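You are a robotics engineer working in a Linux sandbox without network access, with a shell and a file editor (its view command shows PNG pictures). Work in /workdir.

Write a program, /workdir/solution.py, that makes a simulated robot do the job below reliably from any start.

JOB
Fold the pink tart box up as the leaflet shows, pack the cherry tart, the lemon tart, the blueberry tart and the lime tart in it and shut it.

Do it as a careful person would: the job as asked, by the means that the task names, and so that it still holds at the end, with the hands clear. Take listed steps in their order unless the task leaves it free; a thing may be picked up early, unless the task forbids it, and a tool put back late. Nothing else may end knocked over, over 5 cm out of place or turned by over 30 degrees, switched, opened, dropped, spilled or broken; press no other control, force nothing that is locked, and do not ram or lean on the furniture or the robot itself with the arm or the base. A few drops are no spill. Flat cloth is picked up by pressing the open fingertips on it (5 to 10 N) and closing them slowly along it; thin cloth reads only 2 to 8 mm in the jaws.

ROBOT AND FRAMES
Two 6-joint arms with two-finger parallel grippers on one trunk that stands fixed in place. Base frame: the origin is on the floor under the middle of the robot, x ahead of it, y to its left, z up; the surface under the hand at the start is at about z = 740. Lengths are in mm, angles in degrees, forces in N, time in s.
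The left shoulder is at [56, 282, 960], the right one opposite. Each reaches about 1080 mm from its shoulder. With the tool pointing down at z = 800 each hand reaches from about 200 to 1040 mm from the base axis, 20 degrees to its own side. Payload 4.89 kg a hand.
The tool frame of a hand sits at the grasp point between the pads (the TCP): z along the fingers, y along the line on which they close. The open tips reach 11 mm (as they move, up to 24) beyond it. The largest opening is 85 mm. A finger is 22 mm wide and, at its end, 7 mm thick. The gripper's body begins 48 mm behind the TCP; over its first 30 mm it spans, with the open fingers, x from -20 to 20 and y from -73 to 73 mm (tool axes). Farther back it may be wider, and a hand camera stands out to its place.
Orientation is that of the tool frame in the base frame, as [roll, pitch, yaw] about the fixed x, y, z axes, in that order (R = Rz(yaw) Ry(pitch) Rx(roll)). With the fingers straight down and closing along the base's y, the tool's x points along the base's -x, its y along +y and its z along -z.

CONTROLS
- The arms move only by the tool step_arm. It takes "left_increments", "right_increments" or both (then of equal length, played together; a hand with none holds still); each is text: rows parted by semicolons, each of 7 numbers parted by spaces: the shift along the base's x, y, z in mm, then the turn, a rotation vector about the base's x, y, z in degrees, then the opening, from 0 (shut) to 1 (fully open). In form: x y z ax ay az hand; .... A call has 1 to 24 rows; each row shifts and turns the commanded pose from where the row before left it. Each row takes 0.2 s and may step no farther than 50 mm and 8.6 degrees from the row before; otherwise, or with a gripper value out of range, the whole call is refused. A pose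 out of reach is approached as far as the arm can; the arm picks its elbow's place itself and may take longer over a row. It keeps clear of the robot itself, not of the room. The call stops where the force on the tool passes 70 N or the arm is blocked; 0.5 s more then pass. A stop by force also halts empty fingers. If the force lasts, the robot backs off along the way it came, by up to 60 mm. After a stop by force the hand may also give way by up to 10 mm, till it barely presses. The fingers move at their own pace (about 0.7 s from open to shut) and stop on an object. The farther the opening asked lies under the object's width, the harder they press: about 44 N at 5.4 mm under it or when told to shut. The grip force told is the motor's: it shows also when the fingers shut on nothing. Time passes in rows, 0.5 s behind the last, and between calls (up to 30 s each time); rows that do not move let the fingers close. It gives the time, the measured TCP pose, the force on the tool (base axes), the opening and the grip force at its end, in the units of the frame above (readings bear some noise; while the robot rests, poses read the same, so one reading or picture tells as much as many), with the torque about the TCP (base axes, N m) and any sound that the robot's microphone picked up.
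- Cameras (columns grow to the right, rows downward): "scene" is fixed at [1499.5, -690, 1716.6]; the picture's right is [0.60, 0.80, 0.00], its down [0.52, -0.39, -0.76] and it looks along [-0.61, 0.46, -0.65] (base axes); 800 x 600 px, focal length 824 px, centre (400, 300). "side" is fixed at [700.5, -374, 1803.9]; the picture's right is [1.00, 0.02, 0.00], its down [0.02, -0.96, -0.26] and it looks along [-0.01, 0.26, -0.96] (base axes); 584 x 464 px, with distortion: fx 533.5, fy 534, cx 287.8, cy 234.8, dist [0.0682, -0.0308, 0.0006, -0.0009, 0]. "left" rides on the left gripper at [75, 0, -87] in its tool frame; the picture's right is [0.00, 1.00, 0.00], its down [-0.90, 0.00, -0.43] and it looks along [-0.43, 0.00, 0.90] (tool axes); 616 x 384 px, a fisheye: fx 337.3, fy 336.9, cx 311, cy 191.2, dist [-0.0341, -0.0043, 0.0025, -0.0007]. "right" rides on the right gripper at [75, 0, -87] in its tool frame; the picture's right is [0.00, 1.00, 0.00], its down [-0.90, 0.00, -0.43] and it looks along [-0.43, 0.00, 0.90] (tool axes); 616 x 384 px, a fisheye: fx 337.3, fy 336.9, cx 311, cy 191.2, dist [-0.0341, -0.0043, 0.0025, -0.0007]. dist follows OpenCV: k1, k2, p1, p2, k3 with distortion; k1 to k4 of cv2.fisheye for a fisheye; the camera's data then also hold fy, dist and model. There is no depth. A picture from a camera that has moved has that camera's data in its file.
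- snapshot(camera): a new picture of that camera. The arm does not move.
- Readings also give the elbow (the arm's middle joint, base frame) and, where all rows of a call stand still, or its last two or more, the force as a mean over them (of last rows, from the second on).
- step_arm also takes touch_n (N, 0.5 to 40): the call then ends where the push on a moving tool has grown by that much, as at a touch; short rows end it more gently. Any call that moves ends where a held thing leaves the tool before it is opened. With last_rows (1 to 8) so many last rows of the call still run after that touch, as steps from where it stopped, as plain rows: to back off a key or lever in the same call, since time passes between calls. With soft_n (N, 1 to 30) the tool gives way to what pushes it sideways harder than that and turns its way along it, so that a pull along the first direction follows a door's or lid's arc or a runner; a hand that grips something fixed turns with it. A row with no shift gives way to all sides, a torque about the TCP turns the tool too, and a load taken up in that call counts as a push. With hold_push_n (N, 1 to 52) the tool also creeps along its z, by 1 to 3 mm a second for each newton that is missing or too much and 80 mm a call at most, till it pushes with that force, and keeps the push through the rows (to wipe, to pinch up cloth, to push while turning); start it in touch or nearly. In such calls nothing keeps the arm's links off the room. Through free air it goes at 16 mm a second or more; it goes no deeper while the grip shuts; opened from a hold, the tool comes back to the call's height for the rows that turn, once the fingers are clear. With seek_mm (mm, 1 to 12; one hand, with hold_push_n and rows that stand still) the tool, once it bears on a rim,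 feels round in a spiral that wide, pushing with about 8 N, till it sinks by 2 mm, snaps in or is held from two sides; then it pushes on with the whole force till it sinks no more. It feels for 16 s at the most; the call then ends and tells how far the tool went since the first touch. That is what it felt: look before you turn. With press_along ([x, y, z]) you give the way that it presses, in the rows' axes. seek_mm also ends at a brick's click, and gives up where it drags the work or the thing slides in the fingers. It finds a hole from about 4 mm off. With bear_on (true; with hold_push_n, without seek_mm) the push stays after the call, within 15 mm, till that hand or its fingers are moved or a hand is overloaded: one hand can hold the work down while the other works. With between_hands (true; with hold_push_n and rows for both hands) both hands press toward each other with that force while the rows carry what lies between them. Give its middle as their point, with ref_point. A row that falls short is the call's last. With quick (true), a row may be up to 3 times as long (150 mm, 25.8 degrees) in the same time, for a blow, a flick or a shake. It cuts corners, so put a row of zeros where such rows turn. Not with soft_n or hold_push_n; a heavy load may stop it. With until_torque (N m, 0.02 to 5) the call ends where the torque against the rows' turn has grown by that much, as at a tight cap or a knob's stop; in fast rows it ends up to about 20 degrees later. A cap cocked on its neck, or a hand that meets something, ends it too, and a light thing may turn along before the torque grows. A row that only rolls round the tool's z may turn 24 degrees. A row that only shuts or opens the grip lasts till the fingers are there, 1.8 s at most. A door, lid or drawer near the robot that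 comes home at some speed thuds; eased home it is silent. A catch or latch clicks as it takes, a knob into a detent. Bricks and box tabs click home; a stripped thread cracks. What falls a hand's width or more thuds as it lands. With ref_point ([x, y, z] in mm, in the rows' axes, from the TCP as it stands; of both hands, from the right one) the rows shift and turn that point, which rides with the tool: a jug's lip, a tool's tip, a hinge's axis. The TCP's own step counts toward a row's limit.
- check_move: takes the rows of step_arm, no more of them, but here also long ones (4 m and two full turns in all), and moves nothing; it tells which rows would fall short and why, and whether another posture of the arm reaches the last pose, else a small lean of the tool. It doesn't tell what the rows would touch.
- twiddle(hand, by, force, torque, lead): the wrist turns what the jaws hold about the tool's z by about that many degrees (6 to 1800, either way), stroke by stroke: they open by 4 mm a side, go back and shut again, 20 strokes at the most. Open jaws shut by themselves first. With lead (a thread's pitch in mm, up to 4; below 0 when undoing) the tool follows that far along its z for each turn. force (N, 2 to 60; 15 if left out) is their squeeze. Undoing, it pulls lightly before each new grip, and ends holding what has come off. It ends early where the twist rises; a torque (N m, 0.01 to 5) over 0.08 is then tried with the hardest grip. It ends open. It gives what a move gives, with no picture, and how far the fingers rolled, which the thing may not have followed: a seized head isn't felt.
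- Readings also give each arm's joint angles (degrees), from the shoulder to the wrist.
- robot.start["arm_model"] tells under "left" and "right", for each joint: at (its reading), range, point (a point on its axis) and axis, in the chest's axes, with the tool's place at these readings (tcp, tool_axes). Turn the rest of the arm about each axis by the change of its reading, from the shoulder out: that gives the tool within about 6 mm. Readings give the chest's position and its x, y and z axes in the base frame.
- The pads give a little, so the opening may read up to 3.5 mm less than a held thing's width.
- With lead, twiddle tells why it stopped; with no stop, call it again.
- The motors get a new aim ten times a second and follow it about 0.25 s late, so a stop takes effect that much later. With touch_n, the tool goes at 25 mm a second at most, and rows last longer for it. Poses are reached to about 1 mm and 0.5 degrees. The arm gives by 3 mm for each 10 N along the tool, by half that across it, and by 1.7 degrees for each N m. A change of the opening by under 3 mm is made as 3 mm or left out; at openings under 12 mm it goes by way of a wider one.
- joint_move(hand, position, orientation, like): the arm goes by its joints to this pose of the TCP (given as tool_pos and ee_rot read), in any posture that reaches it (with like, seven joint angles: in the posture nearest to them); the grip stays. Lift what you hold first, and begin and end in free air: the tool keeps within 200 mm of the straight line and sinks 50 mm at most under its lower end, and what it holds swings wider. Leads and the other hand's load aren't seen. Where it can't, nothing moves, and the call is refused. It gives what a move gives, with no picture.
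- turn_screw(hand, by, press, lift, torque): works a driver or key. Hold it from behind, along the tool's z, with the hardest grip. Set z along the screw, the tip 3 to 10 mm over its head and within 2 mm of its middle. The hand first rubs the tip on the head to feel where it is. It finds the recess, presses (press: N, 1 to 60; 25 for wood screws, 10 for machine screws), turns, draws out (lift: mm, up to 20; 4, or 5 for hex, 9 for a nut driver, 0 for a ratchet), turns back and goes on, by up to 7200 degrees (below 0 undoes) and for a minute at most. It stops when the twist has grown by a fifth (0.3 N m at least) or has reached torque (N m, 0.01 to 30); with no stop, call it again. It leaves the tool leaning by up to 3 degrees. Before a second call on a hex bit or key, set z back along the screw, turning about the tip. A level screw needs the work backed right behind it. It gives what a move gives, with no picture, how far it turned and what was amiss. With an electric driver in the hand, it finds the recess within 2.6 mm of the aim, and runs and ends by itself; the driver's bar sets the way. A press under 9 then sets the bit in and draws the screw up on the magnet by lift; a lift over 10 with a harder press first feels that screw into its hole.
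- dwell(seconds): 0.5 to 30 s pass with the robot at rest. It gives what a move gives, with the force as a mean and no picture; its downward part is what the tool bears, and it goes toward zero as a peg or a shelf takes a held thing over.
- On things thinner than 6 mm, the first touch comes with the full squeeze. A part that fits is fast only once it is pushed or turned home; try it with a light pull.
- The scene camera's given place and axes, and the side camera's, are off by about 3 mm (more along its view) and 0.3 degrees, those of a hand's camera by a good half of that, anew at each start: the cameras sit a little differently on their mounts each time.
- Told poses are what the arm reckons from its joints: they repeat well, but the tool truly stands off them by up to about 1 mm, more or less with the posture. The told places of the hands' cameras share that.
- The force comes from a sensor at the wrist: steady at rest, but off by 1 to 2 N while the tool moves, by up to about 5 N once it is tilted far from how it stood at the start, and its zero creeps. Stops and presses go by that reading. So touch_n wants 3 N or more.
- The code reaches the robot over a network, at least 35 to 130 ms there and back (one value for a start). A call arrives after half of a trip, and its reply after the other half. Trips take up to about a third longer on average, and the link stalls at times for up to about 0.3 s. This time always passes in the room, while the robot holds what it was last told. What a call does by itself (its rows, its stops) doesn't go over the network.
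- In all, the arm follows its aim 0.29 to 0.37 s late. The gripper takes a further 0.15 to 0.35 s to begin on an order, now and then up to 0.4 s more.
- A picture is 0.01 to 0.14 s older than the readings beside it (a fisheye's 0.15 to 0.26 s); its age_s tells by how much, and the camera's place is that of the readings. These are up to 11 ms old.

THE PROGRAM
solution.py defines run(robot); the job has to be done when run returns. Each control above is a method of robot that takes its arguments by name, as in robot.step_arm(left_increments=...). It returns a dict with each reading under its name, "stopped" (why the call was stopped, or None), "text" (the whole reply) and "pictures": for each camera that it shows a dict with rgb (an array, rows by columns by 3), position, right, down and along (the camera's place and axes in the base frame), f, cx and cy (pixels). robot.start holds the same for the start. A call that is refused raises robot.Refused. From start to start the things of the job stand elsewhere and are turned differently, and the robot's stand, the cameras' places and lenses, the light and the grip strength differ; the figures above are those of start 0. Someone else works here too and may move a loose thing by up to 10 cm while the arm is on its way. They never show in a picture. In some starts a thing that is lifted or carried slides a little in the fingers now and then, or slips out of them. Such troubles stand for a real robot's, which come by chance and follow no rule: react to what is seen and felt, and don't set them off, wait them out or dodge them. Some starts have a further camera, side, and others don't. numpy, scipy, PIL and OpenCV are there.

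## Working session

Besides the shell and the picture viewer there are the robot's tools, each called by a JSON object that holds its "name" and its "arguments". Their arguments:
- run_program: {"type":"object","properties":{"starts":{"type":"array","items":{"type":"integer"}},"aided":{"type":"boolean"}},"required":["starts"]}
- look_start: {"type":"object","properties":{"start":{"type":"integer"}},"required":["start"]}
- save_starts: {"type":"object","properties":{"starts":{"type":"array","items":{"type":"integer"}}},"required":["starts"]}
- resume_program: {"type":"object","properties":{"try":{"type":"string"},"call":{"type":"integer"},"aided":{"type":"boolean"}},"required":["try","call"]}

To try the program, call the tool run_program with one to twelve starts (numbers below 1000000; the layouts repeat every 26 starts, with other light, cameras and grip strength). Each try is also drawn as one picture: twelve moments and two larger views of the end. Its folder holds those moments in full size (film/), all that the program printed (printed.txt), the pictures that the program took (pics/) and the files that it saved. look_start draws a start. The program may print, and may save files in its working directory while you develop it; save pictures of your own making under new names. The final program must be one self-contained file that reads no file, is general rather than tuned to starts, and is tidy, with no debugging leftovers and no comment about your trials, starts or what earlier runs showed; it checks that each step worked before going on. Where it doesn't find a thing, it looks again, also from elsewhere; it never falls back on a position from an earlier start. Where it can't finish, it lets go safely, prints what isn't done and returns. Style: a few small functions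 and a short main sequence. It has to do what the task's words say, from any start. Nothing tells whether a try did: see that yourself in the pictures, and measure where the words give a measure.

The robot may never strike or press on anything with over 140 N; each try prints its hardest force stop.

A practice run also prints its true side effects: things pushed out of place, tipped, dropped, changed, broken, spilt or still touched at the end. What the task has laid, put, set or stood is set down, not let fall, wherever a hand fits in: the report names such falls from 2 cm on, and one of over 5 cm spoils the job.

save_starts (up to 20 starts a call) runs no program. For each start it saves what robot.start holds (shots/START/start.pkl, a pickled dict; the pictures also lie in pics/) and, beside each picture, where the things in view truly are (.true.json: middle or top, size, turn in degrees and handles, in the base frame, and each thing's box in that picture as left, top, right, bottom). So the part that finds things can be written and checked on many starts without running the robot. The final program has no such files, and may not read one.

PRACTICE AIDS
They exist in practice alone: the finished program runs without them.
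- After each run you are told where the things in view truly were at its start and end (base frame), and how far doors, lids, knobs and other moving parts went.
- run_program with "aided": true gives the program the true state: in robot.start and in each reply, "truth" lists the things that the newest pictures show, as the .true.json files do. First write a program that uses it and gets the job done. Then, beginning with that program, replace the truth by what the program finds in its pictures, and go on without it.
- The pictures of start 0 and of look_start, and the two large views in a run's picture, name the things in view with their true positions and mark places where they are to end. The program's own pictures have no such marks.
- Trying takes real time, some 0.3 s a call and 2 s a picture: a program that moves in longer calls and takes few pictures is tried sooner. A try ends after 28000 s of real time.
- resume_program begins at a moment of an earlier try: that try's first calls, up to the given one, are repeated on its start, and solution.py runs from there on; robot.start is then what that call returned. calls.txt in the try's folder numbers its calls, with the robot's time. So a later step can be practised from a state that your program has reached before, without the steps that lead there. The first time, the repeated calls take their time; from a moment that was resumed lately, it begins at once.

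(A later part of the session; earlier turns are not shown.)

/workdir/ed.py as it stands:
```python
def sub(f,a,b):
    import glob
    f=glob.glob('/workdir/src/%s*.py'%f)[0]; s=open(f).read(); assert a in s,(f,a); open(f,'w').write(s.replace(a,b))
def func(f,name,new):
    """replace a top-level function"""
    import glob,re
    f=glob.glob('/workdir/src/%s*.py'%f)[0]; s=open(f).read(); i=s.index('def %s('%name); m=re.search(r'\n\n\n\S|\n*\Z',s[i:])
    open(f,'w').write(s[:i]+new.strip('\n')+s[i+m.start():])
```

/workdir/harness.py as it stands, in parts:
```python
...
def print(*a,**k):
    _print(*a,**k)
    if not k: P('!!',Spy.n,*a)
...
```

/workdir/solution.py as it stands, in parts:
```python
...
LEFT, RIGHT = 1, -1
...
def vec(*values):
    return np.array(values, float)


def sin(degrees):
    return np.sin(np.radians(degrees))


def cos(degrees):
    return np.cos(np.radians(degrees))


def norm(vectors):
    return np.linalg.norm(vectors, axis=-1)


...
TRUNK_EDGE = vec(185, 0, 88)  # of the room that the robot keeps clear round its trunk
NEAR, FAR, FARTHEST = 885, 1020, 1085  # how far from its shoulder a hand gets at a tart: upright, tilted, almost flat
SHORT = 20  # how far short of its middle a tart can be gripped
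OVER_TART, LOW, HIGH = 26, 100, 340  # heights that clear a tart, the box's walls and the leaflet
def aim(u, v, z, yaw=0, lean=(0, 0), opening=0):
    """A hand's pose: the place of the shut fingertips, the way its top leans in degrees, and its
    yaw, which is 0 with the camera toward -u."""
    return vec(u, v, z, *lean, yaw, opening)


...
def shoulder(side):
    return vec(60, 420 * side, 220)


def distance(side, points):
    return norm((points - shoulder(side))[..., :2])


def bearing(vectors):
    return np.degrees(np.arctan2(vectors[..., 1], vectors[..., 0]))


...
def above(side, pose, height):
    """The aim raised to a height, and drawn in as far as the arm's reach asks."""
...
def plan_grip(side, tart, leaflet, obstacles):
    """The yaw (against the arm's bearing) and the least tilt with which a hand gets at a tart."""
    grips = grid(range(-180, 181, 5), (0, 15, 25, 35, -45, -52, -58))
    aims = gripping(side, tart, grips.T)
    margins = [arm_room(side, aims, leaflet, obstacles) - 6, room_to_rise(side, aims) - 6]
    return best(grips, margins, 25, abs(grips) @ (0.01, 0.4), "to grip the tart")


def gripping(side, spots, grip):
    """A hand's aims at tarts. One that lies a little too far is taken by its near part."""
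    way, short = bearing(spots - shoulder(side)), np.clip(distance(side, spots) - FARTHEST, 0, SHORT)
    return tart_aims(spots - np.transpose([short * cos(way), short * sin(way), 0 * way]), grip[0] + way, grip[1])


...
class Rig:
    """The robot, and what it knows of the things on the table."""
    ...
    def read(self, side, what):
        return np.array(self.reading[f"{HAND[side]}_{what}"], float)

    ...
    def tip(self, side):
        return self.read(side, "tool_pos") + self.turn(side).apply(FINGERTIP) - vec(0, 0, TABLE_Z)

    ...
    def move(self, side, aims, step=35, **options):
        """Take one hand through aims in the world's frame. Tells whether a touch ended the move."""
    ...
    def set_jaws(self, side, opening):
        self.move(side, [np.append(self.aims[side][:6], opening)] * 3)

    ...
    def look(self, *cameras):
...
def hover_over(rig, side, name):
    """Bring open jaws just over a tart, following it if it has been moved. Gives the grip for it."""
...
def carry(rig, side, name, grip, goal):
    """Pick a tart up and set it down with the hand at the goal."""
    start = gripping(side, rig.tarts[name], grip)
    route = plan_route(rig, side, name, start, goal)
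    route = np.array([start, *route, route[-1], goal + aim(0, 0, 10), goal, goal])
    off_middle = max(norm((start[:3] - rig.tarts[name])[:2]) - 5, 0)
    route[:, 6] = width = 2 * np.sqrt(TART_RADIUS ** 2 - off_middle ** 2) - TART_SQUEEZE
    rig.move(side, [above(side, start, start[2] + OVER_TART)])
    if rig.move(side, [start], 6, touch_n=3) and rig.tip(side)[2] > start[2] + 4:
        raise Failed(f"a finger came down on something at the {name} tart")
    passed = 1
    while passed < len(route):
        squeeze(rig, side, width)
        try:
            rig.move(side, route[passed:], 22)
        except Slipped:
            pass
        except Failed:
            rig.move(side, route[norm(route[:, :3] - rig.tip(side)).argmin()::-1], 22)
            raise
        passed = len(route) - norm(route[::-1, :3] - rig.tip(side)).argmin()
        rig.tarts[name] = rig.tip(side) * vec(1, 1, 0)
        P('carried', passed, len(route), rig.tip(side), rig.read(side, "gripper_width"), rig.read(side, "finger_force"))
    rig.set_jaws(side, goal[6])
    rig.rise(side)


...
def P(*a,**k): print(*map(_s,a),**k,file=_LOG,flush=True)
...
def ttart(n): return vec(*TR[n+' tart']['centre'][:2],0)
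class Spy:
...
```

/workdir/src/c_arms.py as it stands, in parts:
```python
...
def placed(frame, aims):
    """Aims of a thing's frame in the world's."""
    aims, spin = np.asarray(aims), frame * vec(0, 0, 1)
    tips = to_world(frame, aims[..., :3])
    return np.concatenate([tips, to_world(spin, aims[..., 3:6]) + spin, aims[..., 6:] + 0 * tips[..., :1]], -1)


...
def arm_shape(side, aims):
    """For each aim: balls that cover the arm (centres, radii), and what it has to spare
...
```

{"name": "run_program", "arguments": {"starts": [276,106,129,109], "aided": true}}

```text
start 276: the program ran to its end; ended at 301 s after 157 calls; force stops 0; side effects: none; picture: runs/087_start276/film.png
truly, at the start (base frame, mm): pink tart box middle [542.0, 23.0, 741.0], turned -92.0 degrees; cherry tart middle [274.0, -183.0, 750.0], turned 72.0 degrees; pink tart box inside top [544.0, 23.0, 743.0], turned -92.0 degrees; lemon tart middle [259.0, 40.0, 750.0], turned 89.0 degrees; blueberry tart middle [1059.0, -69.0, 750.0], turned 75.0 degrees; lime tart middle [948.0, -146.0, 750.0], turned 134.0 degrees; box leaflet middle [752.0, 242.0, 873.0], turned -5.0 degrees; pink tart box left side middle [546.0, 130.0, 741.0], turned to -0.0 degrees (shut 90.0, open 0.0); pink tart box left back ear middle [658.0, 126.0, 741.0], turned to 0.0 degrees (shut 90.0, open 0.0); pink tart box right side middle [538.0, -84.0, 741.0], turned to -0.0 degrees (shut 90.0, open 0.0); pink tart box left front ear middle [434.0, 134.0, 741.0], turned to -0.0 degrees (shut 90.0, open 0.0); pink tart box right back ear middle [650.0, -88.0, 741.0], turned to 0.0 degrees (shut 90.0, open 0.0); pink tart box right front ear middle [426.0, -79.0, 741.0], turned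 to -0.0 degrees (shut 90.0, open 0.0); pink tart box back wall middle [654.0, 19.0, 741.0], turned to -0.0 degrees (shut 90.0, open 0.0); pink tart box front wall middle [430.0, 28.0, 741.0], turned to -0.0 degrees (shut 90.0, open 0.0); pink tart box left lid wing middle [768.0, 111.0, 741.0], turned to 0.0 degrees (shut 90.0, open 0.0)
truly, at the end (base frame, mm): pink tart box middle [533.0, -103.0, 742.0], turned -101.0 degrees; cherry tart middle [469.0, 210.0, 750.0], turned 81.0 degrees; pink tart box inside top [534.0, -103.0, 743.0], turned -101.0 degrees; lemon tart middle [259.0, 40.0, 750.0], turned 89.0 degrees; blueberry tart middle [573.0, 102.0, 750.0], turned 102.0 degrees; lime tart middle [470.0, 123.0, 750.0], turned 165.0 degrees; pink tart box left side middle [554.0, 2.0, 742.0], turned to -0.0 degrees (shut 90.0, open 0.0); pink tart box left front ear middle [443.0, 24.0, 742.0], turned to -0.0 degrees (shut 90.0, open 0.0); pink tart box left back ear middle [663.0, -20.0, 742.0], turned to 0.1 degrees (shut 90.0, open 0.0); box leaflet middle [752.0, 242.0, 873.0], turned -5.0 degrees; pink tart box front wall middle [423.0, -81.0, 742.0], turned to -0.0 degrees (shut 90.0, open 0.0); pink tart box back wall middle [643.0, -125.0, 742.0], turned to 0.0 degrees (shut 90.0, open 0.0); pink tart box wall top middle [394.0, -75.0, 741.0], turned to 0.0 degrees (shut 90.0, open 0.0); pink tart box left lid wing middle [770.0, -51.0, 742.0], turned to 0.0 degrees (shut 90.0, open 0.0); pink tart box inner wall middle [366.0, -69.0, 742.0], turned to 0.0 degrees (shut 90.0, open 0.0); pink tart box right side middle [515.0, -189.0, 766.0], turned to 74.6 degrees (shut 90.0, open 0.0)
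truly, parts that move: pink tart box left side turns from 90 (shut) to 0 (open) degrees: -0 at the start, -0 to -0 on the way, -0 at the end; pink tart box left back ear turns from 90 (shut) to 0 (open) degrees: 0 at the start, 0 to 0.1 on the way, 0.1 at the end; pink tart box right side turns from 90 (shut) to 0 (open) degrees: -0 at the start, -0 to 143.7 on the way, 74.6 at the end; pink tart box left front ear turns from 90 (shut) to 0 (open) degrees: -0 at the start, -0 to -0 on the way, -0 at the end; pink tart box right back ear turns from 90 (shut) to 0 (open) degrees: 0 at the start, -19.1 to 0 on the way, -6.2 at the end; pink tart box right front ear turns from 90 (shut) to 0 (open) degrees: -0 at the start, -19.1 to -0 on the way, -6.3 at the end; pink tart box back wall turns from 90 (shut) to 0 (open) degrees: -0 at the start, -0 to 0.1 on the way, 0 at the end; pink tart box front wall turns from 90 (shut) to 0 (open) degrees: -0 at the start, -0 to -0 on the way, -0 at the end

start 106: the program ran to its end; ended at 396 s after 226 calls; force stops 0; side effects: none; picture: runs/087_start106/film.png
truly, at the start (base frame, mm): pink tart box middle [592.0, 70.0, 741.0], turned -107.0 degrees; cherry tart middle [319.0, -51.0, 750.0], turned -27.0 degrees; pink tart box inside top [593.0, 69.0, 743.0], turned -107.0 degrees; lemon tart middle [338.0, 148.0, 750.0], turned 166.0 degrees; blueberry tart middle [1049.0, 67.0, 750.0], turned 10.0 degrees; lime tart middle [955.0, -98.0, 750.0], turned 75.0 degrees; box leaflet middle [717.0, 309.0, 873.0], turned -5.0 degrees; pink tart box left side middle [623.0, 172.0, 741.0], turned to -0.0 degrees (shut 90.0, open 0.0); pink tart box right side middle [560.0, -33.0, 741.0], turned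 to -0.0 degrees (shut 90.0, open 0.0); pink tart box left back ear middle [730.0, 139.0, 741.0], turned to 0.0 degrees (shut 90.0, open 0.0); pink tart box left front ear middle [516.0, 205.0, 741.0], turned to -0.0 degrees (shut 90.0, open 0.0); pink tart box right back ear middle [666.0, -66.0, 741.0], turned to 0.0 degrees (shut 90.0, open 0.0); pink tart box right front ear middle [452.0, 1.0, 741.0], turned to -0.0 degrees (shut 90.0, open 0.0); pink tart box left lid wing middle [833.0, 96.0, 741.0], turned to 0.0 degrees (shut 90.0, open 0.0); pink tart box right lid wing middle [775.0, -89.0, 741.0], turned to 0.0 degrees (shut 90.0, open 0.0); pink tart box back wall middle [699.0, 36.0, 741.0], turned to -0.0 degrees (shut 90.0, open 0.0)
truly, at the end (base frame, mm): pink tart box middle [533.0, -68.0, 742.0], turned -98.0 degrees; cherry tart middle [377.0, 233.0, 750.0], turned -17.0 degrees; pink tart box inside top [535.0, -68.0, 743.0], turned -98.0 degrees; lemon tart middle [307.0, 164.0, 750.0], turned 168.0 degrees; blueberry tart middle [1050.0, 67.0, 750.0], turned 9.0 degrees; lime tart middle [458.0, 153.0, 750.0], turned 111.0 degrees; glass pickle weight middle [1195.0, 25.0, 752.0], turned 0.0 degrees; pickled cabbage jar middle [1195.0, -70.0, 789.0], turned 0.0 degrees; glass pickle weight middle [1220.0, 115.0, 752.0], turned 0.0 degrees; pink tart box lid flap middle [852.0, -112.0, 742.0], turned to 0.0 degrees (shut 90.0, open 0.0); pink tart box left lid wing middle [767.0, -2.0, 742.0], turned to 0.0 degrees (shut 90.0, open 0.0); pickled carrot jar middle [1285.0, 25.0, 789.0], turned 0.0 degrees; pickled cucumber jar middle [1290.0, -75.0, 789.0], turned 0.0 degrees; glass pickle weight middle [1300.0, 125.0, 752.0], turned 0.0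 degrees; pink tart box lid middle [750.0, -98.0, 741.0], turned to 0.0 degrees (shut 90.0, open 0.0); pink tart box left back ear middle [658.0, 23.0, 742.0], turned to 0.1 degrees (shut 90.0, open 0.0)
truly, parts that move: pink tart box left side turns from 90 (shut) to 0 (open) degrees: -0 at the start, -0 to -0 on the way, 0 at the end; pink tart box right side turns from 90 (shut) to 0 (open) degrees: -0 at the start, -0 to 143.5 on the way, 74.4 at the end; pink tart box left back ear turns from 90 (shut) to 0 (open) degrees: 0 at the start, 0 to 0.1 on the way, 0.1 at the end; pink tart box left front ear turns from 90 (shut) to 0 (open) degrees: -0 at the start, -0 to 0.1 on the way, 0.1 at the end; pink tart box right back ear turns from 90 (shut) to 0 (open) degrees: 0 at the start, -18.4 to 0 on the way, -5.7 at the end; pink tart box right front ear turns from 90 (shut) to 0 (open) degrees: -0 at the start, -18.4 to -0 on the way, -5.8 at the end; pink tart box left lid wing turns from 90 (shut) to 0 (open) degrees: 0 at the start, 0 to 0 on the way, 0 at the end; pink tart box right lid wing turns from 90 (shut) to 0 (open) degrees: 0 at the start, 0 to 0 on the way, 0 at the end
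stage_tarts: there is no tart in the jaws
stage_tarts: there is no tart in the jaws
stage_tarts: there is no tart in the jaws
stage_tarts: there is no tart in the jaws
Not done: stage_tarts, fold_side, fold_side, fold_ears, fold_ears, fold_front, fold_wing, fold_wing, fold_flap, raise_back, pack, pack, pack, pack, shut

start 129: the program ran to its end; ended at 446 s after 229 calls; force stops 0; side effects: none; picture: runs/087_start129/film.png
truly, at the start (base frame, mm): pink tart box middle [629.0, -74.0, 741.0], turned -90.0 degrees; cherry tart middle [255.0, -212.0, 750.0], turned 10.0 degrees; pink tart box inside top [630.0, -74.0, 743.0], turned -90.0 degrees; lemon tart middle [335.0, -135.0, 750.0], turned -87.0 degrees; blueberry tart middle [1014.0, -170.0, 750.0], turned -161.0 degrees; lime tart middle [1034.0, 74.0, 750.0], turned -77.0 degrees; box leaflet middle [726.0, 170.0, 873.0], turned -2.0 degrees; pink tart box right front ear middle [516.0, -181.0, 741.0], turned to -0.0 degrees (shut 90.0, open 0.0); pink tart box right side middle [629.0, -181.0, 741.0], turned to -0.0 degrees (shut 90.0, open 0.0); pink tart box left side middle [628.0, 33.0, 741.0], turned to -0.0 degrees (shut 90.0, open 0.0); pink tart box left front ear middle [516.0, 33.0, 741.0], turned to -0.0 degrees (shut 90.0, open 0.0); pink tart box left back ear middle [740.0, 33.0, 741.0], turned to 0.0 degrees (shut 90.0, open 0.0); pink tart box right back ear middle [741.0, -181.0, 741.0], turned to 0.0 degrees (shut 90.0, open 0.0); pink tart box front wall middle [516.0, -74.0, 741.0], turned to -0.0 degrees (shut 90.0, open 0.0); pink tart box wall top middle [487.0, -74.0, 741.0], turned to -0.0 degrees (shut 90.0, open 0.0); pink tart box inner wall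 middle [459.0, -74.0, 741.0], turned to -0.0 degrees (shut 90.0, open 0.0)
truly, at the end (base frame, mm): pink tart box middle [520.0, -171.0, 742.0], turned -98.0 degrees; cherry tart middle [403.0, 90.0, 750.0], turned 28.0 degrees; pink tart box inside top [521.0, -171.0, 743.0], turned -98.0 degrees; lemon tart middle [312.0, 69.0, 750.0], turned -70.0 degrees; blueberry tart middle [431.0, 171.0, 750.0], turned -116.0 degrees; lime tart middle [323.0, 158.0, 750.0], turned -40.0 degrees; pink tart box left front ear middle [423.0, -50.0, 742.0], turned to 0.0 degrees (shut 90.0, open 0.0); pink tart box inner wall middle [352.0, -148.0, 742.0], turned to -0.0 degrees (shut 90.0, open 0.0); pink tart box left side middle [535.0, -65.0, 742.0], turned to 0.0 degrees (shut 90.0, open 0.0); pink tart box wall top middle [380.0, -152.0, 742.0], turned to 0.0 degrees (shut 90.0, open 0.0); pink tart box front wall middle [408.0, -156.0, 742.0], turned to 0.0 degrees (shut 90.0, open 0.0); pink tart box right front ear middle [396.0, -246.0, 765.0], turned to -6.7 degrees (shut 90.0, open 0.0); box leaflet middle [726.0, 170.0, 873.0], turned -2.0 degrees; pink tart box left back ear middle [645.0, -81.0, 742.0], turned to 0.1 degrees (shut 90.0, open 0.0)
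truly, parts that move: pink tart box right front ear turns from 90 (shut) to 0 (open) degrees: -0 at the start, -19.5 to -0 on the way, -6.7 at the end; pink tart box right side turns from 90 (shut) to 0 (open) degrees: -0 at the start, -0 to 143.9 on the way, 74.8 at the end; pink tart box left side turns from 90 (shut) to 0 (open) degrees: -0 at the start, -0 to -0 on the way, 0 at the end; pink tart box left front ear turns from 90 (shut) to 0 (open) degrees: -0 at the start, -0 to -0 on the way, 0 at the end; pink tart box left back ear turns from 90 (shut) to 0 (open) degrees: 0 at the start, 0 to 0.1 on the way, 0.1 at the end; pink tart box right back ear turns from 90 (shut) to 0 (open) degrees: 0 at the start, -19.5 to 0 on the way, -6.7 at the end; pink tart box front wall turns from 90 (shut) to 0 (open) degrees: -0 at the start, -0 to -0 on the way, 0 at the end; pink tart box wall top turns from 90 (shut) to 0 (open) degrees: -0 at the start, -0 to -0 on the way, 0 at the end
stage_tarts: there is no tart in the jaws

start 109: the program ran to its end; ended at 471 s after 225 calls; force stops 0; side effects: none; picture: runs/087_start109/film.png
truly, at the start (base frame, mm): pink tart box middle [701.0, 146.0, 741.0], turned -68.0 degrees; cherry tart middle [384.0, 10.0, 750.0], turned 21.0 degrees; pink tart box inside top [702.0, 146.0, 743.0], turned -68.0 degrees; lemon tart middle [301.0, 205.0, 750.0], turned -130.0 degrees; blueberry tart middle [994.0, -18.0, 750.0], turned 160.0 degrees; lime tart middle [1085.0, 153.0, 750.0], turned 54.0 degrees; box leaflet middle [605.0, 405.0, 873.0], turned 2.0 degrees; pink tart box left front ear middle [556.0, 203.0, 741.0], turned to -0.0 degrees (shut 90.0, open 0.0); pink tart box left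 side middle [661.0, 245.0, 741.0], turned to -0.0 degrees (shut 90.0, open 0.0); pink tart box wall top middle [570.0, 93.0, 741.0], turned to -0.0 degrees (shut 90.0, open 0.0); pink tart box inner wall middle [543.0, 82.0, 741.0], turned to -0.0 degrees (shut 90.0, open 0.0); pink tart box right front ear middle [637.0, 4.0, 741.0], turned to -0.0 degrees (shut 90.0, open 0.0); pink tart box front wall middle [597.0, 104.0, 741.0], turned to -0.0 degrees (shut 90.0, open 0.0); pink tart box left back ear middle [764.0, 287.0, 741.0], turned to 0.0 degrees (shut 90.0, open 0.0); pink tart box right side middle [741.0, 46.0, 741.0], turned to -0.0 degrees (shut 90.0, open 0.0); pink tart box back wall middle [805.0, 188.0, 741.0], turned to -0.0 degrees (shut 90.0, open 0.0)
truly, at the end (base frame, mm): pink tart box middle [525.0, 21.0, 742.0], turned -97.0 degrees; cherry tart middle [329.0, 297.0, 750.0], turned 37.0 degrees; pink tart box inside top [527.0, 21.0, 743.0], turned -97.0 degrees; lemon tart middle [440.0, 246.0, 750.0], turned -139.0 degrees; blueberry tart middle [309.0, 405.0, 750.0], turned -150.0 degrees; lime tart middle [519.0, 261.0, 750.0], turned 76.0 degrees; pink tart box right back ear middle [624.0, -83.0, 765.0], turned to -3.8 degrees (shut 90.0, open 0.0); pink tart box right side middle [514.0, -66.0, 766.0], turned to 73.9 degrees (shut 90.0, open 0.0); pink tart box back wall middle [636.0, 7.0, 741.0], turned to -0.0 degrees (shut 90.0, open 0.0); pink tart box right lid wing middle [733.0, -103.0, 742.0], turned to 0.0 degrees (shut 90.0, open 0.0); pink tart box right front ear middle [402.0, -54.0, 765.0], turned to -3.8 degrees (shut 90.0, open 0.0); pink tart box lid middle [742.0, -7.0, 741.0], turned to 0.0 degrees (shut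 90.0, open 0.0); pink tart box left back ear middle [650.0, 113.0, 742.0], turned to 0.0 degrees (shut 90.0, open 0.0); pink tart box left side middle [539.0, 128.0, 742.0], turned to 0.0 degrees (shut 90.0, open 0.0); pink tart box front wall middle [414.0, 36.0, 742.0], turned to 0.0 degrees (shut 90.0, open 0.0); pink tart box left lid wing middle [758.0, 89.0, 742.0], turned to 0.0 degrees (shut 90.0, open 0.0)
truly, parts that move: pink tart box left front ear turns from 90 (shut) to 0 (open) degrees: -0 at the start, -0 to -0 on the way, 0 at the end; pink tart box left side turns from 90 (shut) to 0 (open) degrees: -0 at the start, -0 to -0 on the way, 0 at the end; pink tart box wall top turns from 90 (shut) to 0 (open) degrees: -0 at the start, -0 to -0 on the way, 0 at the end; pink tart box inner wall turns from 90 (shut) to 0 (open) degrees: -0 at the start, -0 to -0 on the way, 0 at the end; pink tart box right front ear turns from 90 (shut) to 0 (open) degrees: -0 at the start, -16.1 to -0 on the way, -3.8 at the end; pink tart box front wall turns from 90 (shut) to 0 (open) degrees: -0 at the start, -0 to -0 on the way, 0 at the end; pink tart box left back ear turns from 90 (shut) to 0 (open) degrees: 0 at the start, 0 to 0 on the way, 0 at the end; pink tart box right side turns from 90 (shut) to 0 (open) degrees: -0 at the start, -0 to 142.4 on the way, 73.9 at the end
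```

```bash
cd /workdir && ./L 60 '^hold\|^edge\|^confirm\|^hover cherry\|^hover lemon\|^==' | cut -c1-150
```

```text
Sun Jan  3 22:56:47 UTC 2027
/workdir/runs/087_start106
squeeze 4 50 1.7
carried 35 35 (376.1 232.5 2.2) 50 1.2
squeeze 4 50.5 2.4
carried 35 35 (306.2 161.8 2.4) 50.5 1.4
hover lime (0 15) 100 lim:(-1.1 -2.7) (-3 5 0)
hover lime (0 15) 26 lim:(-0.1 -2.7) (1 0 0)
squeeze 5 50 1.7
carried 35 35 (456.6 151.6 4.31) 50 1.9
hover blueberry (-180 -58) 100 blu:(-1.2 -1.1) (0 -2 0)
hover blueberry (180 -58) 26 blu:(-1.2 -0.1) (0 1 0)
!! 149 stage_tarts: there is no tart in the jaws
hover blueberry (180 -58) 100 blu:(-0.2 -2.1) (1 -2 0)
hover blueberry (-180 -58) 26 blu:(-2.2 -1.1) (-2 1 0)
!! 174 stage_tarts: there is no tart in the jaws
176 rise r[1033.4 59.2 99.6] w60/0.0 F[-1 0 1] the right forearm leant on something, up to 10 N
hover blueberry (-180 -58) 100 blu:(-1.2 -2.1) (1 -1 0)
hover blueberry (-180 -58) 26 blu:(-1.2 -0.1) (0 2 0)
!! 199 stage_tarts: there is no tart in the jaws
hover blueberry (180 -58) 100 blu:(-1.2 -2.1) (0 -1 0)
hover blueberry (180 -58) 26 blu:(-1.2 -2.1) (0 0 0)
!! 224 stage_tarts: there is no tart in the jaws
!! 226 Not done: stage_tarts, fold_side, fold_side, fold_ears, fold_ears, fold_front, fold_wing, fold_wing, fold_flap, raise_back, pack, pack, pack, p
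calls 226
/workdir/runs/087_start109
squeeze 5 50 1.5
carried 35 35 (327.1 293.1 1.6) 50 1.2
squeeze 5 50.4 0.7
carried 35 35 (437.6 242.9 1.7) 50.4 1.4
hover blueberry (0 25) 100 blu:(-4.3 0.8) (1 -2 0)
hover blueberry (0 25) 26 blu:(-3.3 -0.2) (1 -1 0)
squeeze 5 50.4 0.7
carried 35 35 (307.6 402.1 5.87) 50.4 1
leaflet (603.8 304.6 1) (605 405 873) 2
leaflet (593.8 -13.74 3.19) (599 87 876) 3
hover lime (165 -45) 100 lim:(-0.8 2.1) (1 9 0)
hover lime (165 -45) 26 lim:(-1.8 3.1) (-1 1 0)
squeeze 4 50 1.8
carried 35 35 (962.3 147.2 10.22) 50 2
leaflet (593.8 -14.24 3.44) (599 87 876) 3
leaflet (611.5 316.6 3.5) (613 420 873) 2
hover lime (-175 -45) 100 lim:(1.3 -0.8) (4 -3 0)
hover lime (-165 -52) 26 lim:(1.3 -0.8) (0 0 0)
squeeze 4 49.1 2.9
carried 35 35 (926.8 113.2 12.06) 49.1 2.2
hover lime (0 35) 100 lim:(-0.2 1.2) (-2 1 0)
hover lime (0 35) 26 lim:(0.8 2.2) (1 1 0)
squeeze 5 50.4 1.2
carried 35 35 (518.9 262.2 7.34) 50.4 1.4
!! pry slipped right side 7.5
calls 225
/workdir/runs/087_start129
squeeze 5 50.4 1.5
carried 35 35 (402.5 89.36 1.8) 50.4 1.6
squeeze 5 50.4 1.3
carried 35 35 (311.7 68.5 2.2) 50.1 1.3
hover blueberry (0 25) 100 blu:(-1.9 0.1) (-5 2 0)
hover blueberry (0 25) 26 blu:(0.1 0.1) (2 0 0)
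squeeze 5 49.7 1.9
carried 35 35 (430 169.5 6.37) 49.7 1.7
hover lime (-170 -58) 100 lim:(-1.9 1.1) (-2 2 0)
hover lime (-170 -58) 26 lim:(-0.9 -0.9) (1 -2 0)
squeeze 6 49.7 1.1
169 carry r[1024.6 67.1 26.5] w49/0.1 F[-2 2 -2] stopped in row 3 (right hand): the held thing left the tool; the commanded pose is now the measured o
carried 4 35 (1025 67.1 26.52) 49.1 0.1
!! 183 stage_tarts: there is no tart in the jaws
hover lime (-170 -52) 100 lim:(-1.4 0.1) (7 7 0)
hover lime (-170 -58) 26 lim:(-1.4 -0.9) (0 -1 0)
squeeze 4 49.7 1
carried 35 35 (983.4 8.73 9.48) 49.7 0.5
hover lime (-10 35) 100 lim:(-1.6 -0.3) (-1 0 0)
hover lime (-10 35) 26 lim:(0.4 -0.3) (2 0 0)
squeeze 5 49.7 1.5
carried 35 35 (322.9 156.6 7.64) 49.7 1.2
calls 229
/workdir/runs/087_start276
squeeze 4 49.7 2.1
carried 35 35 (470.1 212.8 2.4) 49.3 2.4
hover lime (0 15) 100 lim:(-1.8 -0.2) blu:(2.2 0.8) (-3 -6 0)
hover lime (0 15) 26 blu:(3.2 0.8) (0 0 0)
hover lime (0 15) 100 lim:(-0.8 0.8) blu:(1.2 0.8) (20 66 0)
hover lime (0 15) 100 lim:(-0.8 -0.2) blu:(1.2 -0.2) (0 -1 0)
hover lime (0 15) 26 lim:(1.2 2.8) blu:(1.2 1.8) (2 3 0)
squeeze 4 50 1.4
carried 35 35 (470.8 123.9 5.25) 50 2.3
hover blueberry (-165 -45) 100 blu:(-0.8 -0.2) (-2 -2 0)
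hover blueberry (-165 -45) 26 blu:(-1.8 -0.2) (-1 0 0)
squeeze 4 49.7 2.1
carried 35 35 (1021 -86.06 8.97) 49.7 1.9
hover blueberry (0 35) 100 blu:(0.4 -1.1) (1 -1 0)
hover blueberry (0 35) 26 blu:(0.4 1.9) (0 3 0)
squeeze 5 50.4 1
carried 35 35 (572 101.6 6.82) 50 1.3
calls 157
```

```bash
cd /workdir && python3 - <<'E'
from ed import *
sub('c',"885, 1020, 1085","885, 1020, 1084")
sub('d',"-45, -52, -58)","-45, -52)")
sub('g',"max(norm((start[:3] - rig.tarts[name])[:2]) - 5, 0)","norm((start[:3] - rig.tarts[name])[:2])")
E
Q="'all'" ./R 087_start106 5 && cat >> solution.py <<'E'
def dev(robot):
    rig=Rig(robot); Spy.n,_,st=_pk.loads(RESUME); rig.__dict__.update(st); VERB[0]=1; name='blueberry'
    grip=hover_over(rig,RIGHT,name); start=gripping(RIGHT,rig.tarts[name],grip)
    rig.move(RIGHT,[above(RIGHT,start,start[2]+OVER_TART)]); rig.move(RIGHT,[start],6,touch_n=3)
    P('d tart',distance(RIGHT,ttart(name)),'tip',distance(RIGHT,rig.tip(RIGHT)),rig.reading['right_joint angles'],TR[name+' tart']['size'])
    for w in (58,54,50,47,44,41,38,35):
        try: rig.set_jaws(RIGHT,w); rig.set_jaws(RIGHT,w)
        except Failed as e: P(e)
        rig.look('right'); P(w,rig.read(RIGHT,'gripper_width'),rig.read(RIGHT,'finger_force'),distance(RIGHT,ttart(name)),TR[name+' tart']['centre'],TR[name+' tart']['tilt'])
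        if rig.read(RIGHT,'finger_force')>1.5: break
    a=rig.aims[RIGHT].copy(); d=(shoulder(RIGHT)-a[:3])[:2]; d/=norm(d)
    for k in (10,30,60):
        try: rig.move(RIGHT,[a+aim(*d*k,0)],5)
        except Failed as e: P(e)
        rig.look('right'); P(k,rig.read(RIGHT,'gripper_width'),rig.read(RIGHT,'finger_force'),distance(RIGHT,ttart(name)),TR[name+' tart']['centre'],TR[name+' tart']['tilt'])
E
```

```text
087_start106 call 104
```

{"name": "resume_program", "arguments": {"try": "087_start106", "call": 104, "aided": true}}

```text
start 106: the program ran to its end; ended at 268 s after 50 calls; force stops 0; side effects: none; picture: runs/088_start106/film.png
truly, at the start (base frame, mm): pink tart box middle [592.0, 70.0, 741.0], turned -107.0 degrees; cherry tart middle [319.0, -51.0, 750.0], turned -27.0 degrees; pink tart box inside top [593.0, 69.0, 743.0], turned -107.0 degrees; lemon tart middle [338.0, 148.0, 750.0], turned 166.0 degrees; blueberry tart middle [1049.0, 67.0, 750.0], turned 10.0 degrees; lime tart middle [955.0, -98.0, 750.0], turned 75.0 degrees; box leaflet middle [717.0, 309.0, 873.0], turned -5.0 degrees; pink tart box left side middle [623.0, 172.0, 741.0], turned to -0.0 degrees (shut 90.0, open 0.0); pink tart box right side middle [560.0, -33.0, 741.0], turned to -0.0 degrees (shut 90.0, open 0.0); pink tart box left back ear middle [730.0, 139.0, 741.0], turned to 0.0 degrees (shut 90.0, open 0.0); pink tart box left front ear middle [516.0, 205.0, 741.0], turned to -0.0 degrees (shut 90.0, open 0.0); pink tart box right back ear middle [666.0, -66.0, 741.0], turned to 0.0 degrees (shut 90.0, open 0.0); pink tart box right front ear middle [452.0, 1.0, 741.0], turned to -0.0 degrees (shut 90.0, open 0.0); pink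 tart box left lid wing middle [833.0, 96.0, 741.0], turned to 0.0 degrees (shut 90.0, open 0.0); pink tart box right lid wing middle [775.0, -89.0, 741.0], turned to 0.0 degrees (shut 90.0, open 0.0); pink tart box back wall middle [699.0, 36.0, 741.0], turned to -0.0 degrees (shut 90.0, open 0.0)
truly, at the end (base frame, mm): pink tart box middle [534.0, -69.0, 742.0], turned -98.0 degrees; cherry tart middle [377.0, 233.0, 750.0], turned -17.0 degrees; pink tart box inside top [536.0, -69.0, 743.0], turned -98.0 degrees; lemon tart middle [307.0, 164.0, 750.0], turned 168.0 degrees; blueberry tart middle [1054.0, 73.0, 750.0], turned 9.0 degrees; lime tart middle [955.0, -98.0, 750.0], turned 75.0 degrees; pink tart box lid flap middle [853.0, -113.0, 741.0], turned to -0.0 degrees (shut 90.0, open 0.0); pink tart box left lid wing middle [768.0, -4.0, 742.0], turned to 0.0 degrees (shut 90.0, open 0.0); glass pickle weight middle [1195.0, 25.0, 752.0], turned 0.0 degrees; pink tart box lid middle [751.0, -99.0, 741.0], turned to 0.0 degrees (shut 90.0, open 0.0); pickled cabbage jar middle [1195.0, -70.0, 789.0], turned 0.0 degrees; glass pickle weight middle [1220.0, 115.0, 752.0], turned 0.0 degrees; pink tart box left back ear middle [660.0, 22.0, 742.0], turned to 0.1 degrees (shut 90.0, open 0.0); pink tart box right lid wing middle [741.0, -195.0, 742.0], turned to 0.0 degrees (shut 90.0, open 0.0); pickled carrot jar middle [1285.0, 25.0, 789.0], turned 0.0 degrees; pink tart box back wall middle [645.0, -84.0, 741.0], turned to -0.0 degrees (shut 90.0, open 0.0)
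truly, parts that move: pink tart box left side turns from 90 (shut) to 0 (open) degrees: -0 at the start, -0 to -0 on the way, 0 at the end; pink tart box right side turns from 90 (shut) to 0 (open) degrees: -0 at the start, -0 to 143.5 on the way, 74.4 at the end; pink tart box left back ear turns from 90 (shut) to 0 (open) degrees: 0 at the start, 0 to 0.1 on the way, 0.1 at the end; pink tart box left front ear turns from 90 (shut) to 0 (open) degrees: -0 at the start, -0 to 0.1 on the way, 0.1 at the end; pink tart box right back ear turns from 90 (shut) to 0 (open) degrees: 0 at the start, -18.4 to 0 on the way, -5.7 at the end; pink tart box right front ear turns from 90 (shut) to 0 (open) degrees: -0 at the start, -18.4 to -0 on the way, -5.8 at the end; pink tart box left lid wing turns from 90 (shut) to 0 (open) degrees: 0 at the start, 0 to 0 on the way, 0 at the end; pink tart box right lid wing turns from 90 (shut) to 0 (open) degrees: 0 at the start, 0 to 0 on the way, 0 at the end
```

```bash
cd /workdir && ./L 60 ' dev r' | cut -c1-170
```

```text
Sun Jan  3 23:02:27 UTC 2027
/workdir/runs/088_start106
hover blueberry (-175 -52) 100 blu:(-1.2 -2.1) (0 -3 0)
hover blueberry (-175 -52) 26 blu:(-2.2 -1.1) (-1 1 0)
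d tart 1102 tip 1084 (16.2 92.5 0 13.3 157 78.2 170.7) (55 55 21)
58 58 0 1102 (1049 67 750) 0
54 54 0.2 1102 (1049 67 750) 0
50 50 0.1 1102 (1049 67 750) 0
47 46.8 0 1103 (1049 68 750) 0
44 44 0.1 1104 (1049 70 750) 0
41 41.2 0.2 1106 (1051 71 750) 0
38 38 0.1 1108 (1053 72 750) 0
35 34.8 0 1110 (1054 73 750) 0
10 34.8 0 1110 (1054 73 750) 0
30 35.2 0.1 1110 (1054 73 750) 0
60 35.2 0 1110 (1054 73 750) 0
calls 154
```

```bash
cd /workdir && Q="'all'" ./R 087_start106 5 && cat >> solution.py <<'E'
def dev(robot):
    rig=Rig(robot); Spy.n,_,st=_pk.loads(RESUME); rig.__dict__.update(st); VERB[0]=1; name='blueberry'
    grip=hover_over(rig,RIGHT,name)
    def show(*k): P(*k,'tip',distance(RIGHT,rig.tip(RIGHT)),rig.tip(RIGHT)[2],rig.read(RIGHT,'contact_force'),'tart',distance(RIGHT,ttart(name)),TR[name+' tart']['centre'],TR[name+' tart']['tilt'])
    way=bearing(rig.tarts[name]-shoulder(RIGHT))
    def at(d,z,op,t=50): return aim(*(shoulder(RIGHT)[:2]+d*vec(cos(way),sin(way))),z,way+180,(-t*cos(way),-t*sin(way)),op)
    for op in (0,14):
      for z in (27,25,23):
        try:
            rig.move(RIGHT,[at(1080,40,op)]*3+[at(1087,36,op)]*2,10); show('over')
            rig.move(RIGHT,[at(1087,z,op)]*3,3); show('down',op,z)
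            rig.move(RIGHT,[at(1083,z,op)]*3,2); show('  4')
            rig.move(RIGHT,[at(1057,z,op)]*3,3); rig.look('right'); show('  30')
            if distance(RIGHT,ttart(name))<1090: return
        except Failed as e: P(e)
E
```

```text
087_start106 call 104
```

{"name": "resume_program", "arguments": {"try": "087_start106", "call": 104, "aided": true}}

```text
start 106: the program ran to its end; ended at 244 s after 19 calls; force stops 0; side effects: tart blueberry is still touched; picture: runs/089_start106/film.png
truly, at the start (base frame, mm): pink tart box middle [592.0, 70.0, 741.0], turned -107.0 degrees; cherry tart middle [319.0, -51.0, 750.0], turned -27.0 degrees; pink tart box inside top [593.0, 69.0, 743.0], turned -107.0 degrees; lemon tart middle [338.0, 148.0, 750.0], turned 166.0 degrees; blueberry tart middle [1049.0, 67.0, 750.0], turned 10.0 degrees; lime tart middle [955.0, -98.0, 750.0], turned 75.0 degrees; box leaflet middle [717.0, 309.0, 873.0], turned -5.0 degrees; pink tart box left side middle [623.0, 172.0, 741.0], turned to -0.0 degrees (shut 90.0, open 0.0); pink tart box right side middle [560.0, -33.0, 741.0], turned to -0.0 degrees (shut 90.0, open 0.0); pink tart box left back ear middle [730.0, 139.0, 741.0], turned to 0.0 degrees (shut 90.0, open 0.0); pink tart box left front ear middle [516.0, 205.0, 741.0], turned to -0.0 degrees (shut 90.0, open 0.0); pink tart box right back ear middle [666.0, -66.0, 741.0], turned to 0.0 degrees (shut 90.0, open 0.0); pink tart box right front ear middle [452.0, 1.0, 741.0], turned to -0.0 degrees (shut 90.0, open 0.0); pink tart box left lid wing middle [833.0, 96.0, 741.0], turned to 0.0 degrees (shut 90.0, open 0.0); pink tart box right lid wing middle [775.0, -89.0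, 741.0], turned to 0.0 degrees (shut 90.0, open 0.0); pink tart box back wall middle [699.0, 36.0, 741.0], turned to -0.0 degrees (shut 90.0, open 0.0)
truly, at the end (base frame, mm): pink tart box middle [534.0, -69.0, 742.0], turned -98.0 degrees; cherry tart middle [377.0, 233.0, 750.0], turned -17.0 degrees; pink tart box inside top [536.0, -69.0, 743.0], turned -98.0 degrees; lemon tart middle [307.0, 164.0, 750.0], turned 168.0 degrees; blueberry tart middle [1019.0, 52.0, 750.0], turned 10.0 degrees; lime tart middle [955.0, -98.0, 750.0], turned 75.0 degrees; glass pickle weight middle [1195.0, 25.0, 752.0], turned 0.0 degrees; pink tart box lid flap middle [853.0, -113.0, 741.0], turned to -0.0 degrees (shut 90.0, open 0.0); pickled cabbage jar middle [1195.0, -70.0, 789.0], turned 0.0 degrees; pink tart box left lid wing middle [768.0, -4.0, 742.0], turned to 0.0 degrees (shut 90.0, open 0.0); glass pickle weight middle [1220.0, 115.0, 752.0], turned 0.0 degrees; pink tart box lid middle [751.0, -99.0, 741.0], turned to 0.0 degrees (shut 90.0, open 0.0); pickled carrot jar middle [1285.0, 25.0, 789.0], turned 0.0 degrees; pickled cucumber jar middle [1290.0, -75.0, 789.0], turned 0.0 degrees; glass pickle weight middle [1300.0, 125.0, 752.0], turned 0.0 degrees; pink tart box left back ear middle [660.0, 22.0, 742.0], turned to 0.1 degrees (shut 90.0, open 0.0)
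truly, parts that move: pink tart box left side turns from 90 (shut) to 0 (open) degrees: -0 at the start, -0 to -0 on the way, 0 at the end; pink tart box right side turns from 90 (shut) to 0 (open) degrees: -0 at the start, -0 to 74.4 on the way, 74.4 at the end; pink tart box left back ear turns from 90 (shut) to 0 (open) degrees: 0 at the start, 0 to 0.1 on the way, 0.1 at the end; pink tart box left front ear turns from 90 (shut) to 0 (open) degrees: -0 at the start, -0 to -0 on the way, -0 at the end; pink tart box right back ear turns from 90 (shut) to 0 (open) degrees: 0 at the start, -5.7 to 0 on the way, -5.7 at the end; pink tart box right front ear turns from 90 (shut) to 0 (open) degrees: -0 at the start, -5.8 to -0 on the way, -5.8 at the end; pink tart box left lid wing turns from 90 (shut) to 0 (open) degrees: 0 at the start, 0 to 0 on the way, 0 at the end; pink tart box right lid wing turns from 90 (shut) to 0 (open) degrees: 0 at the start, 0 to 0 on the way, 0 at the end
```

```bash
cd /workdir && ./L 60 ' dev r.*\]$' | cut -c1-170
```

```text
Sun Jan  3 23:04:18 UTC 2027
/workdir/runs/089_start106
hover blueberry (-175 -52) 100 blu:(-0.2 -2.1) (1 -3 0)
hover blueberry (-175 -52) 26 blu:(-1.2 -1.1) (-1 1 0)
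over tip 1087 35.44 (-1.6 -0.9 1.3) tart 1102 (1049 67 750) 0
down 0 27 tip 1088 27.67 (-1.6 -0.4 4) tart 1102 (1049 67 749) 0
  4 tip 1083 27.17 (-1.6 0.4 3.5) tart 1100 (1047 66 754) 12
  30 tip 1057 26.77 (-0.8 -0.2 0.9) tart 1097 (1044 65 750) 0
over tip 1087 36.14 (-1.6 -0.6 1.1) tart 1097 (1044 65 750) 0
down 0 25 tip 1087 27.1 (-2.6 -0.8 4.6) tart 1098 (1045 65 749) 0
  4 tip 1084 27.1 (0.2 -0.1 5.1) tart 1095 (1042 64 749) 1
  30 tip 1058 27.1 (-0.1 1 4.6) tart 1069 (1019 52 750) 1
calls 123
```

```bash
cd /workdir && python3 - <<'E'
exec(''.join(open(f'src/{f}.py').read() for f in ('a_geometry','b_vision','c_arms')))
for t in (50,54,58,60,62):
    z=21+11*sin(t)-3.4
    for d in (1087,1090,1092,1094):
        a=placed(vec(*shoulder(RIGHT)[:2],25),aim(d,0,z,180,(-t,0)))[None]; c,r,sp=arm_shape(RIGHT,a)
        print(t,round(z,1),d,'contact',round(d-11*cos(t),1),'stretch',(816-sp[0]/2).round(1),'low',(c[0,:35,2]-r[:35]).min().round(),sp[2].round())
E
```

```text
50 26.0 1087 contact 1079.9 stretch [814.4] low 60.0 [19.]
50 26.0 1090 contact 1082.9 stretch [817.4] low 60.0 [18.]
50 26.0 1092 contact 1084.9 stretch [819.4] low 60.0 [18.]
50 26.0 1094 contact 1086.9 stretch [821.4] low 60.0 [18.]
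54 26.5 1087 contact 1080.5 stretch [810.8] low 44.0 [19.]
54 26.5 1090 contact 1083.5 stretch [813.8] low 44.0 [19.]
54 26.5 1092 contact 1085.5 stretch [815.8] low 44.0 [19.]
54 26.5 1094 contact 1087.5 stretch [817.8] low 44.0 [19.]
58 26.9 1087 contact 1081.2 stretch [809.1] low 24.0 [20.]
58 26.9 1090 contact 1084.2 stretch [812.1] low 24.0 [20.]
58 26.9 1092 contact 1086.2 stretch [814.1] low 24.0 [19.]
58 26.9 1094 contact 1088.2 stretch [816.1] low 24.0 [19.]
60 27.1 1087 contact 1081.5 stretch [809.] low 15.0 [20.]
60 27.1 1090 contact 1084.5 stretch [812.] low 15.0 [20.]
60 27.1 1092 contact 1086.5 stretch [814.] low 15.0 [20.]
60 27.1 1094 contact 1088.5 stretch [816.] low 15.0 [20.]
62 27.3 1087 contact 1081.8 stretch [809.3] low 5.0 [20.]
62 27.3 1090 contact 1084.8 stretch [812.3] low 5.0 [20.]
62 27.3 1092 contact 1086.8 stretch [814.3] low 5.0 [20.]
62 27.3 1094 contact 1088.8 stretch [816.3] low 5.0 [20.]
```

```bash
cd /workdir && ls && ls src && wc -l src/* && cat F R L
```

```text
B
F
L
R
V
__pycache__
cam.py
devlib.py
dry.py
ed.py
ends.py
ends_083.png
ends_085.png
exp.py
exp_grip.py
exp_inj.py
exp_nudge.py
exp_shut.py
final_v1.py
final_v2.py
harness.py
kin.py
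layouts.pkl
leaf.npy
meet.pkl
mv.py
pics
plot.py
runs
shots
solution.py
sq.py
src
src_061
src_old
start0
steps.py
summ.py
t.py
t10.py
t11.py
t12.py
t13.py
t14.py
t15.py
t16.py
t17.py
t18.py
t3.py
t4.py
t5.py
t6.py
t7.py
t8.py
t9.py
tp.py
truth.py
tt.py
tt2.py
tt3.py
tt4.py
tv.py
tv2.py
v.png
v1.png
a_geometry.py
b_vision.py
c_arms.py
d_plan.py
e_rig.py
f_find.py
g_tarts.py
h_fold.py
i_main.py
  145 src/a_geometry.py
  101 src/b_vision.py
  126 src/c_arms.py
  157 src/d_plan.py
  139 src/e_rig.py
  149 src/f_find.py
  123 src/g_tarts.py
  322 src/h_fold.py
   39 src/i_main.py
 1301 total
#!/bin/bash
# final build: src without debug lines
cd /workdir; cat src/*.py | grep -v "^ *P('" > solution.py; python3 -m py_compile solution.py && grep -n "\bP(\|\bTR\b\|tbox\|ttart" solution.py; wc -l solution.py
#!/usr/bin/env python3
"""./R run_prefix step [until] : build for resuming at a step; ./R - 0 [until]: from the start"""
import sys,glob,pickle,os
out="QUIET=%s\n"%os.environ.get('Q',"('survey',)")
if sys.argv[1]!='-':
    d=sorted(glob.glob('/workdir/runs/%s*'%sys.argv[1]))[-1]; st=pickle.load(open(d+'/state.pkl','rb'))[int(sys.argv[2])]
    out+='RESUME=%r\n'%st; print(os.path.basename(d),'call',pickle.loads(st)[0])
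if len(sys.argv)>3: out+='UNTIL=%s\n'%sys.argv[3]
open('/workdir/exp.py','w').write(out); os.system('/workdir/B exp.py')
if os.environ.get('ONE'):
    s=open('/workdir/solution.py').read(); open('/workdir/solution.py','w').write(s.replace('for _ in range(4):\n        try:','for _ in range(%s):\n        try:'%os.environ['ONE']))
#!/bin/bash
N=$(ls /workdir/runs | tail -1 | cut -c1-3); date
for D in /workdir/runs/${N}_*; do echo $D; grep -v "${2:-^hold\|^edge\|^confirm\|^hover}" $D/log.txt | tail -n ${1:-200} | cut -c1-210; done
```

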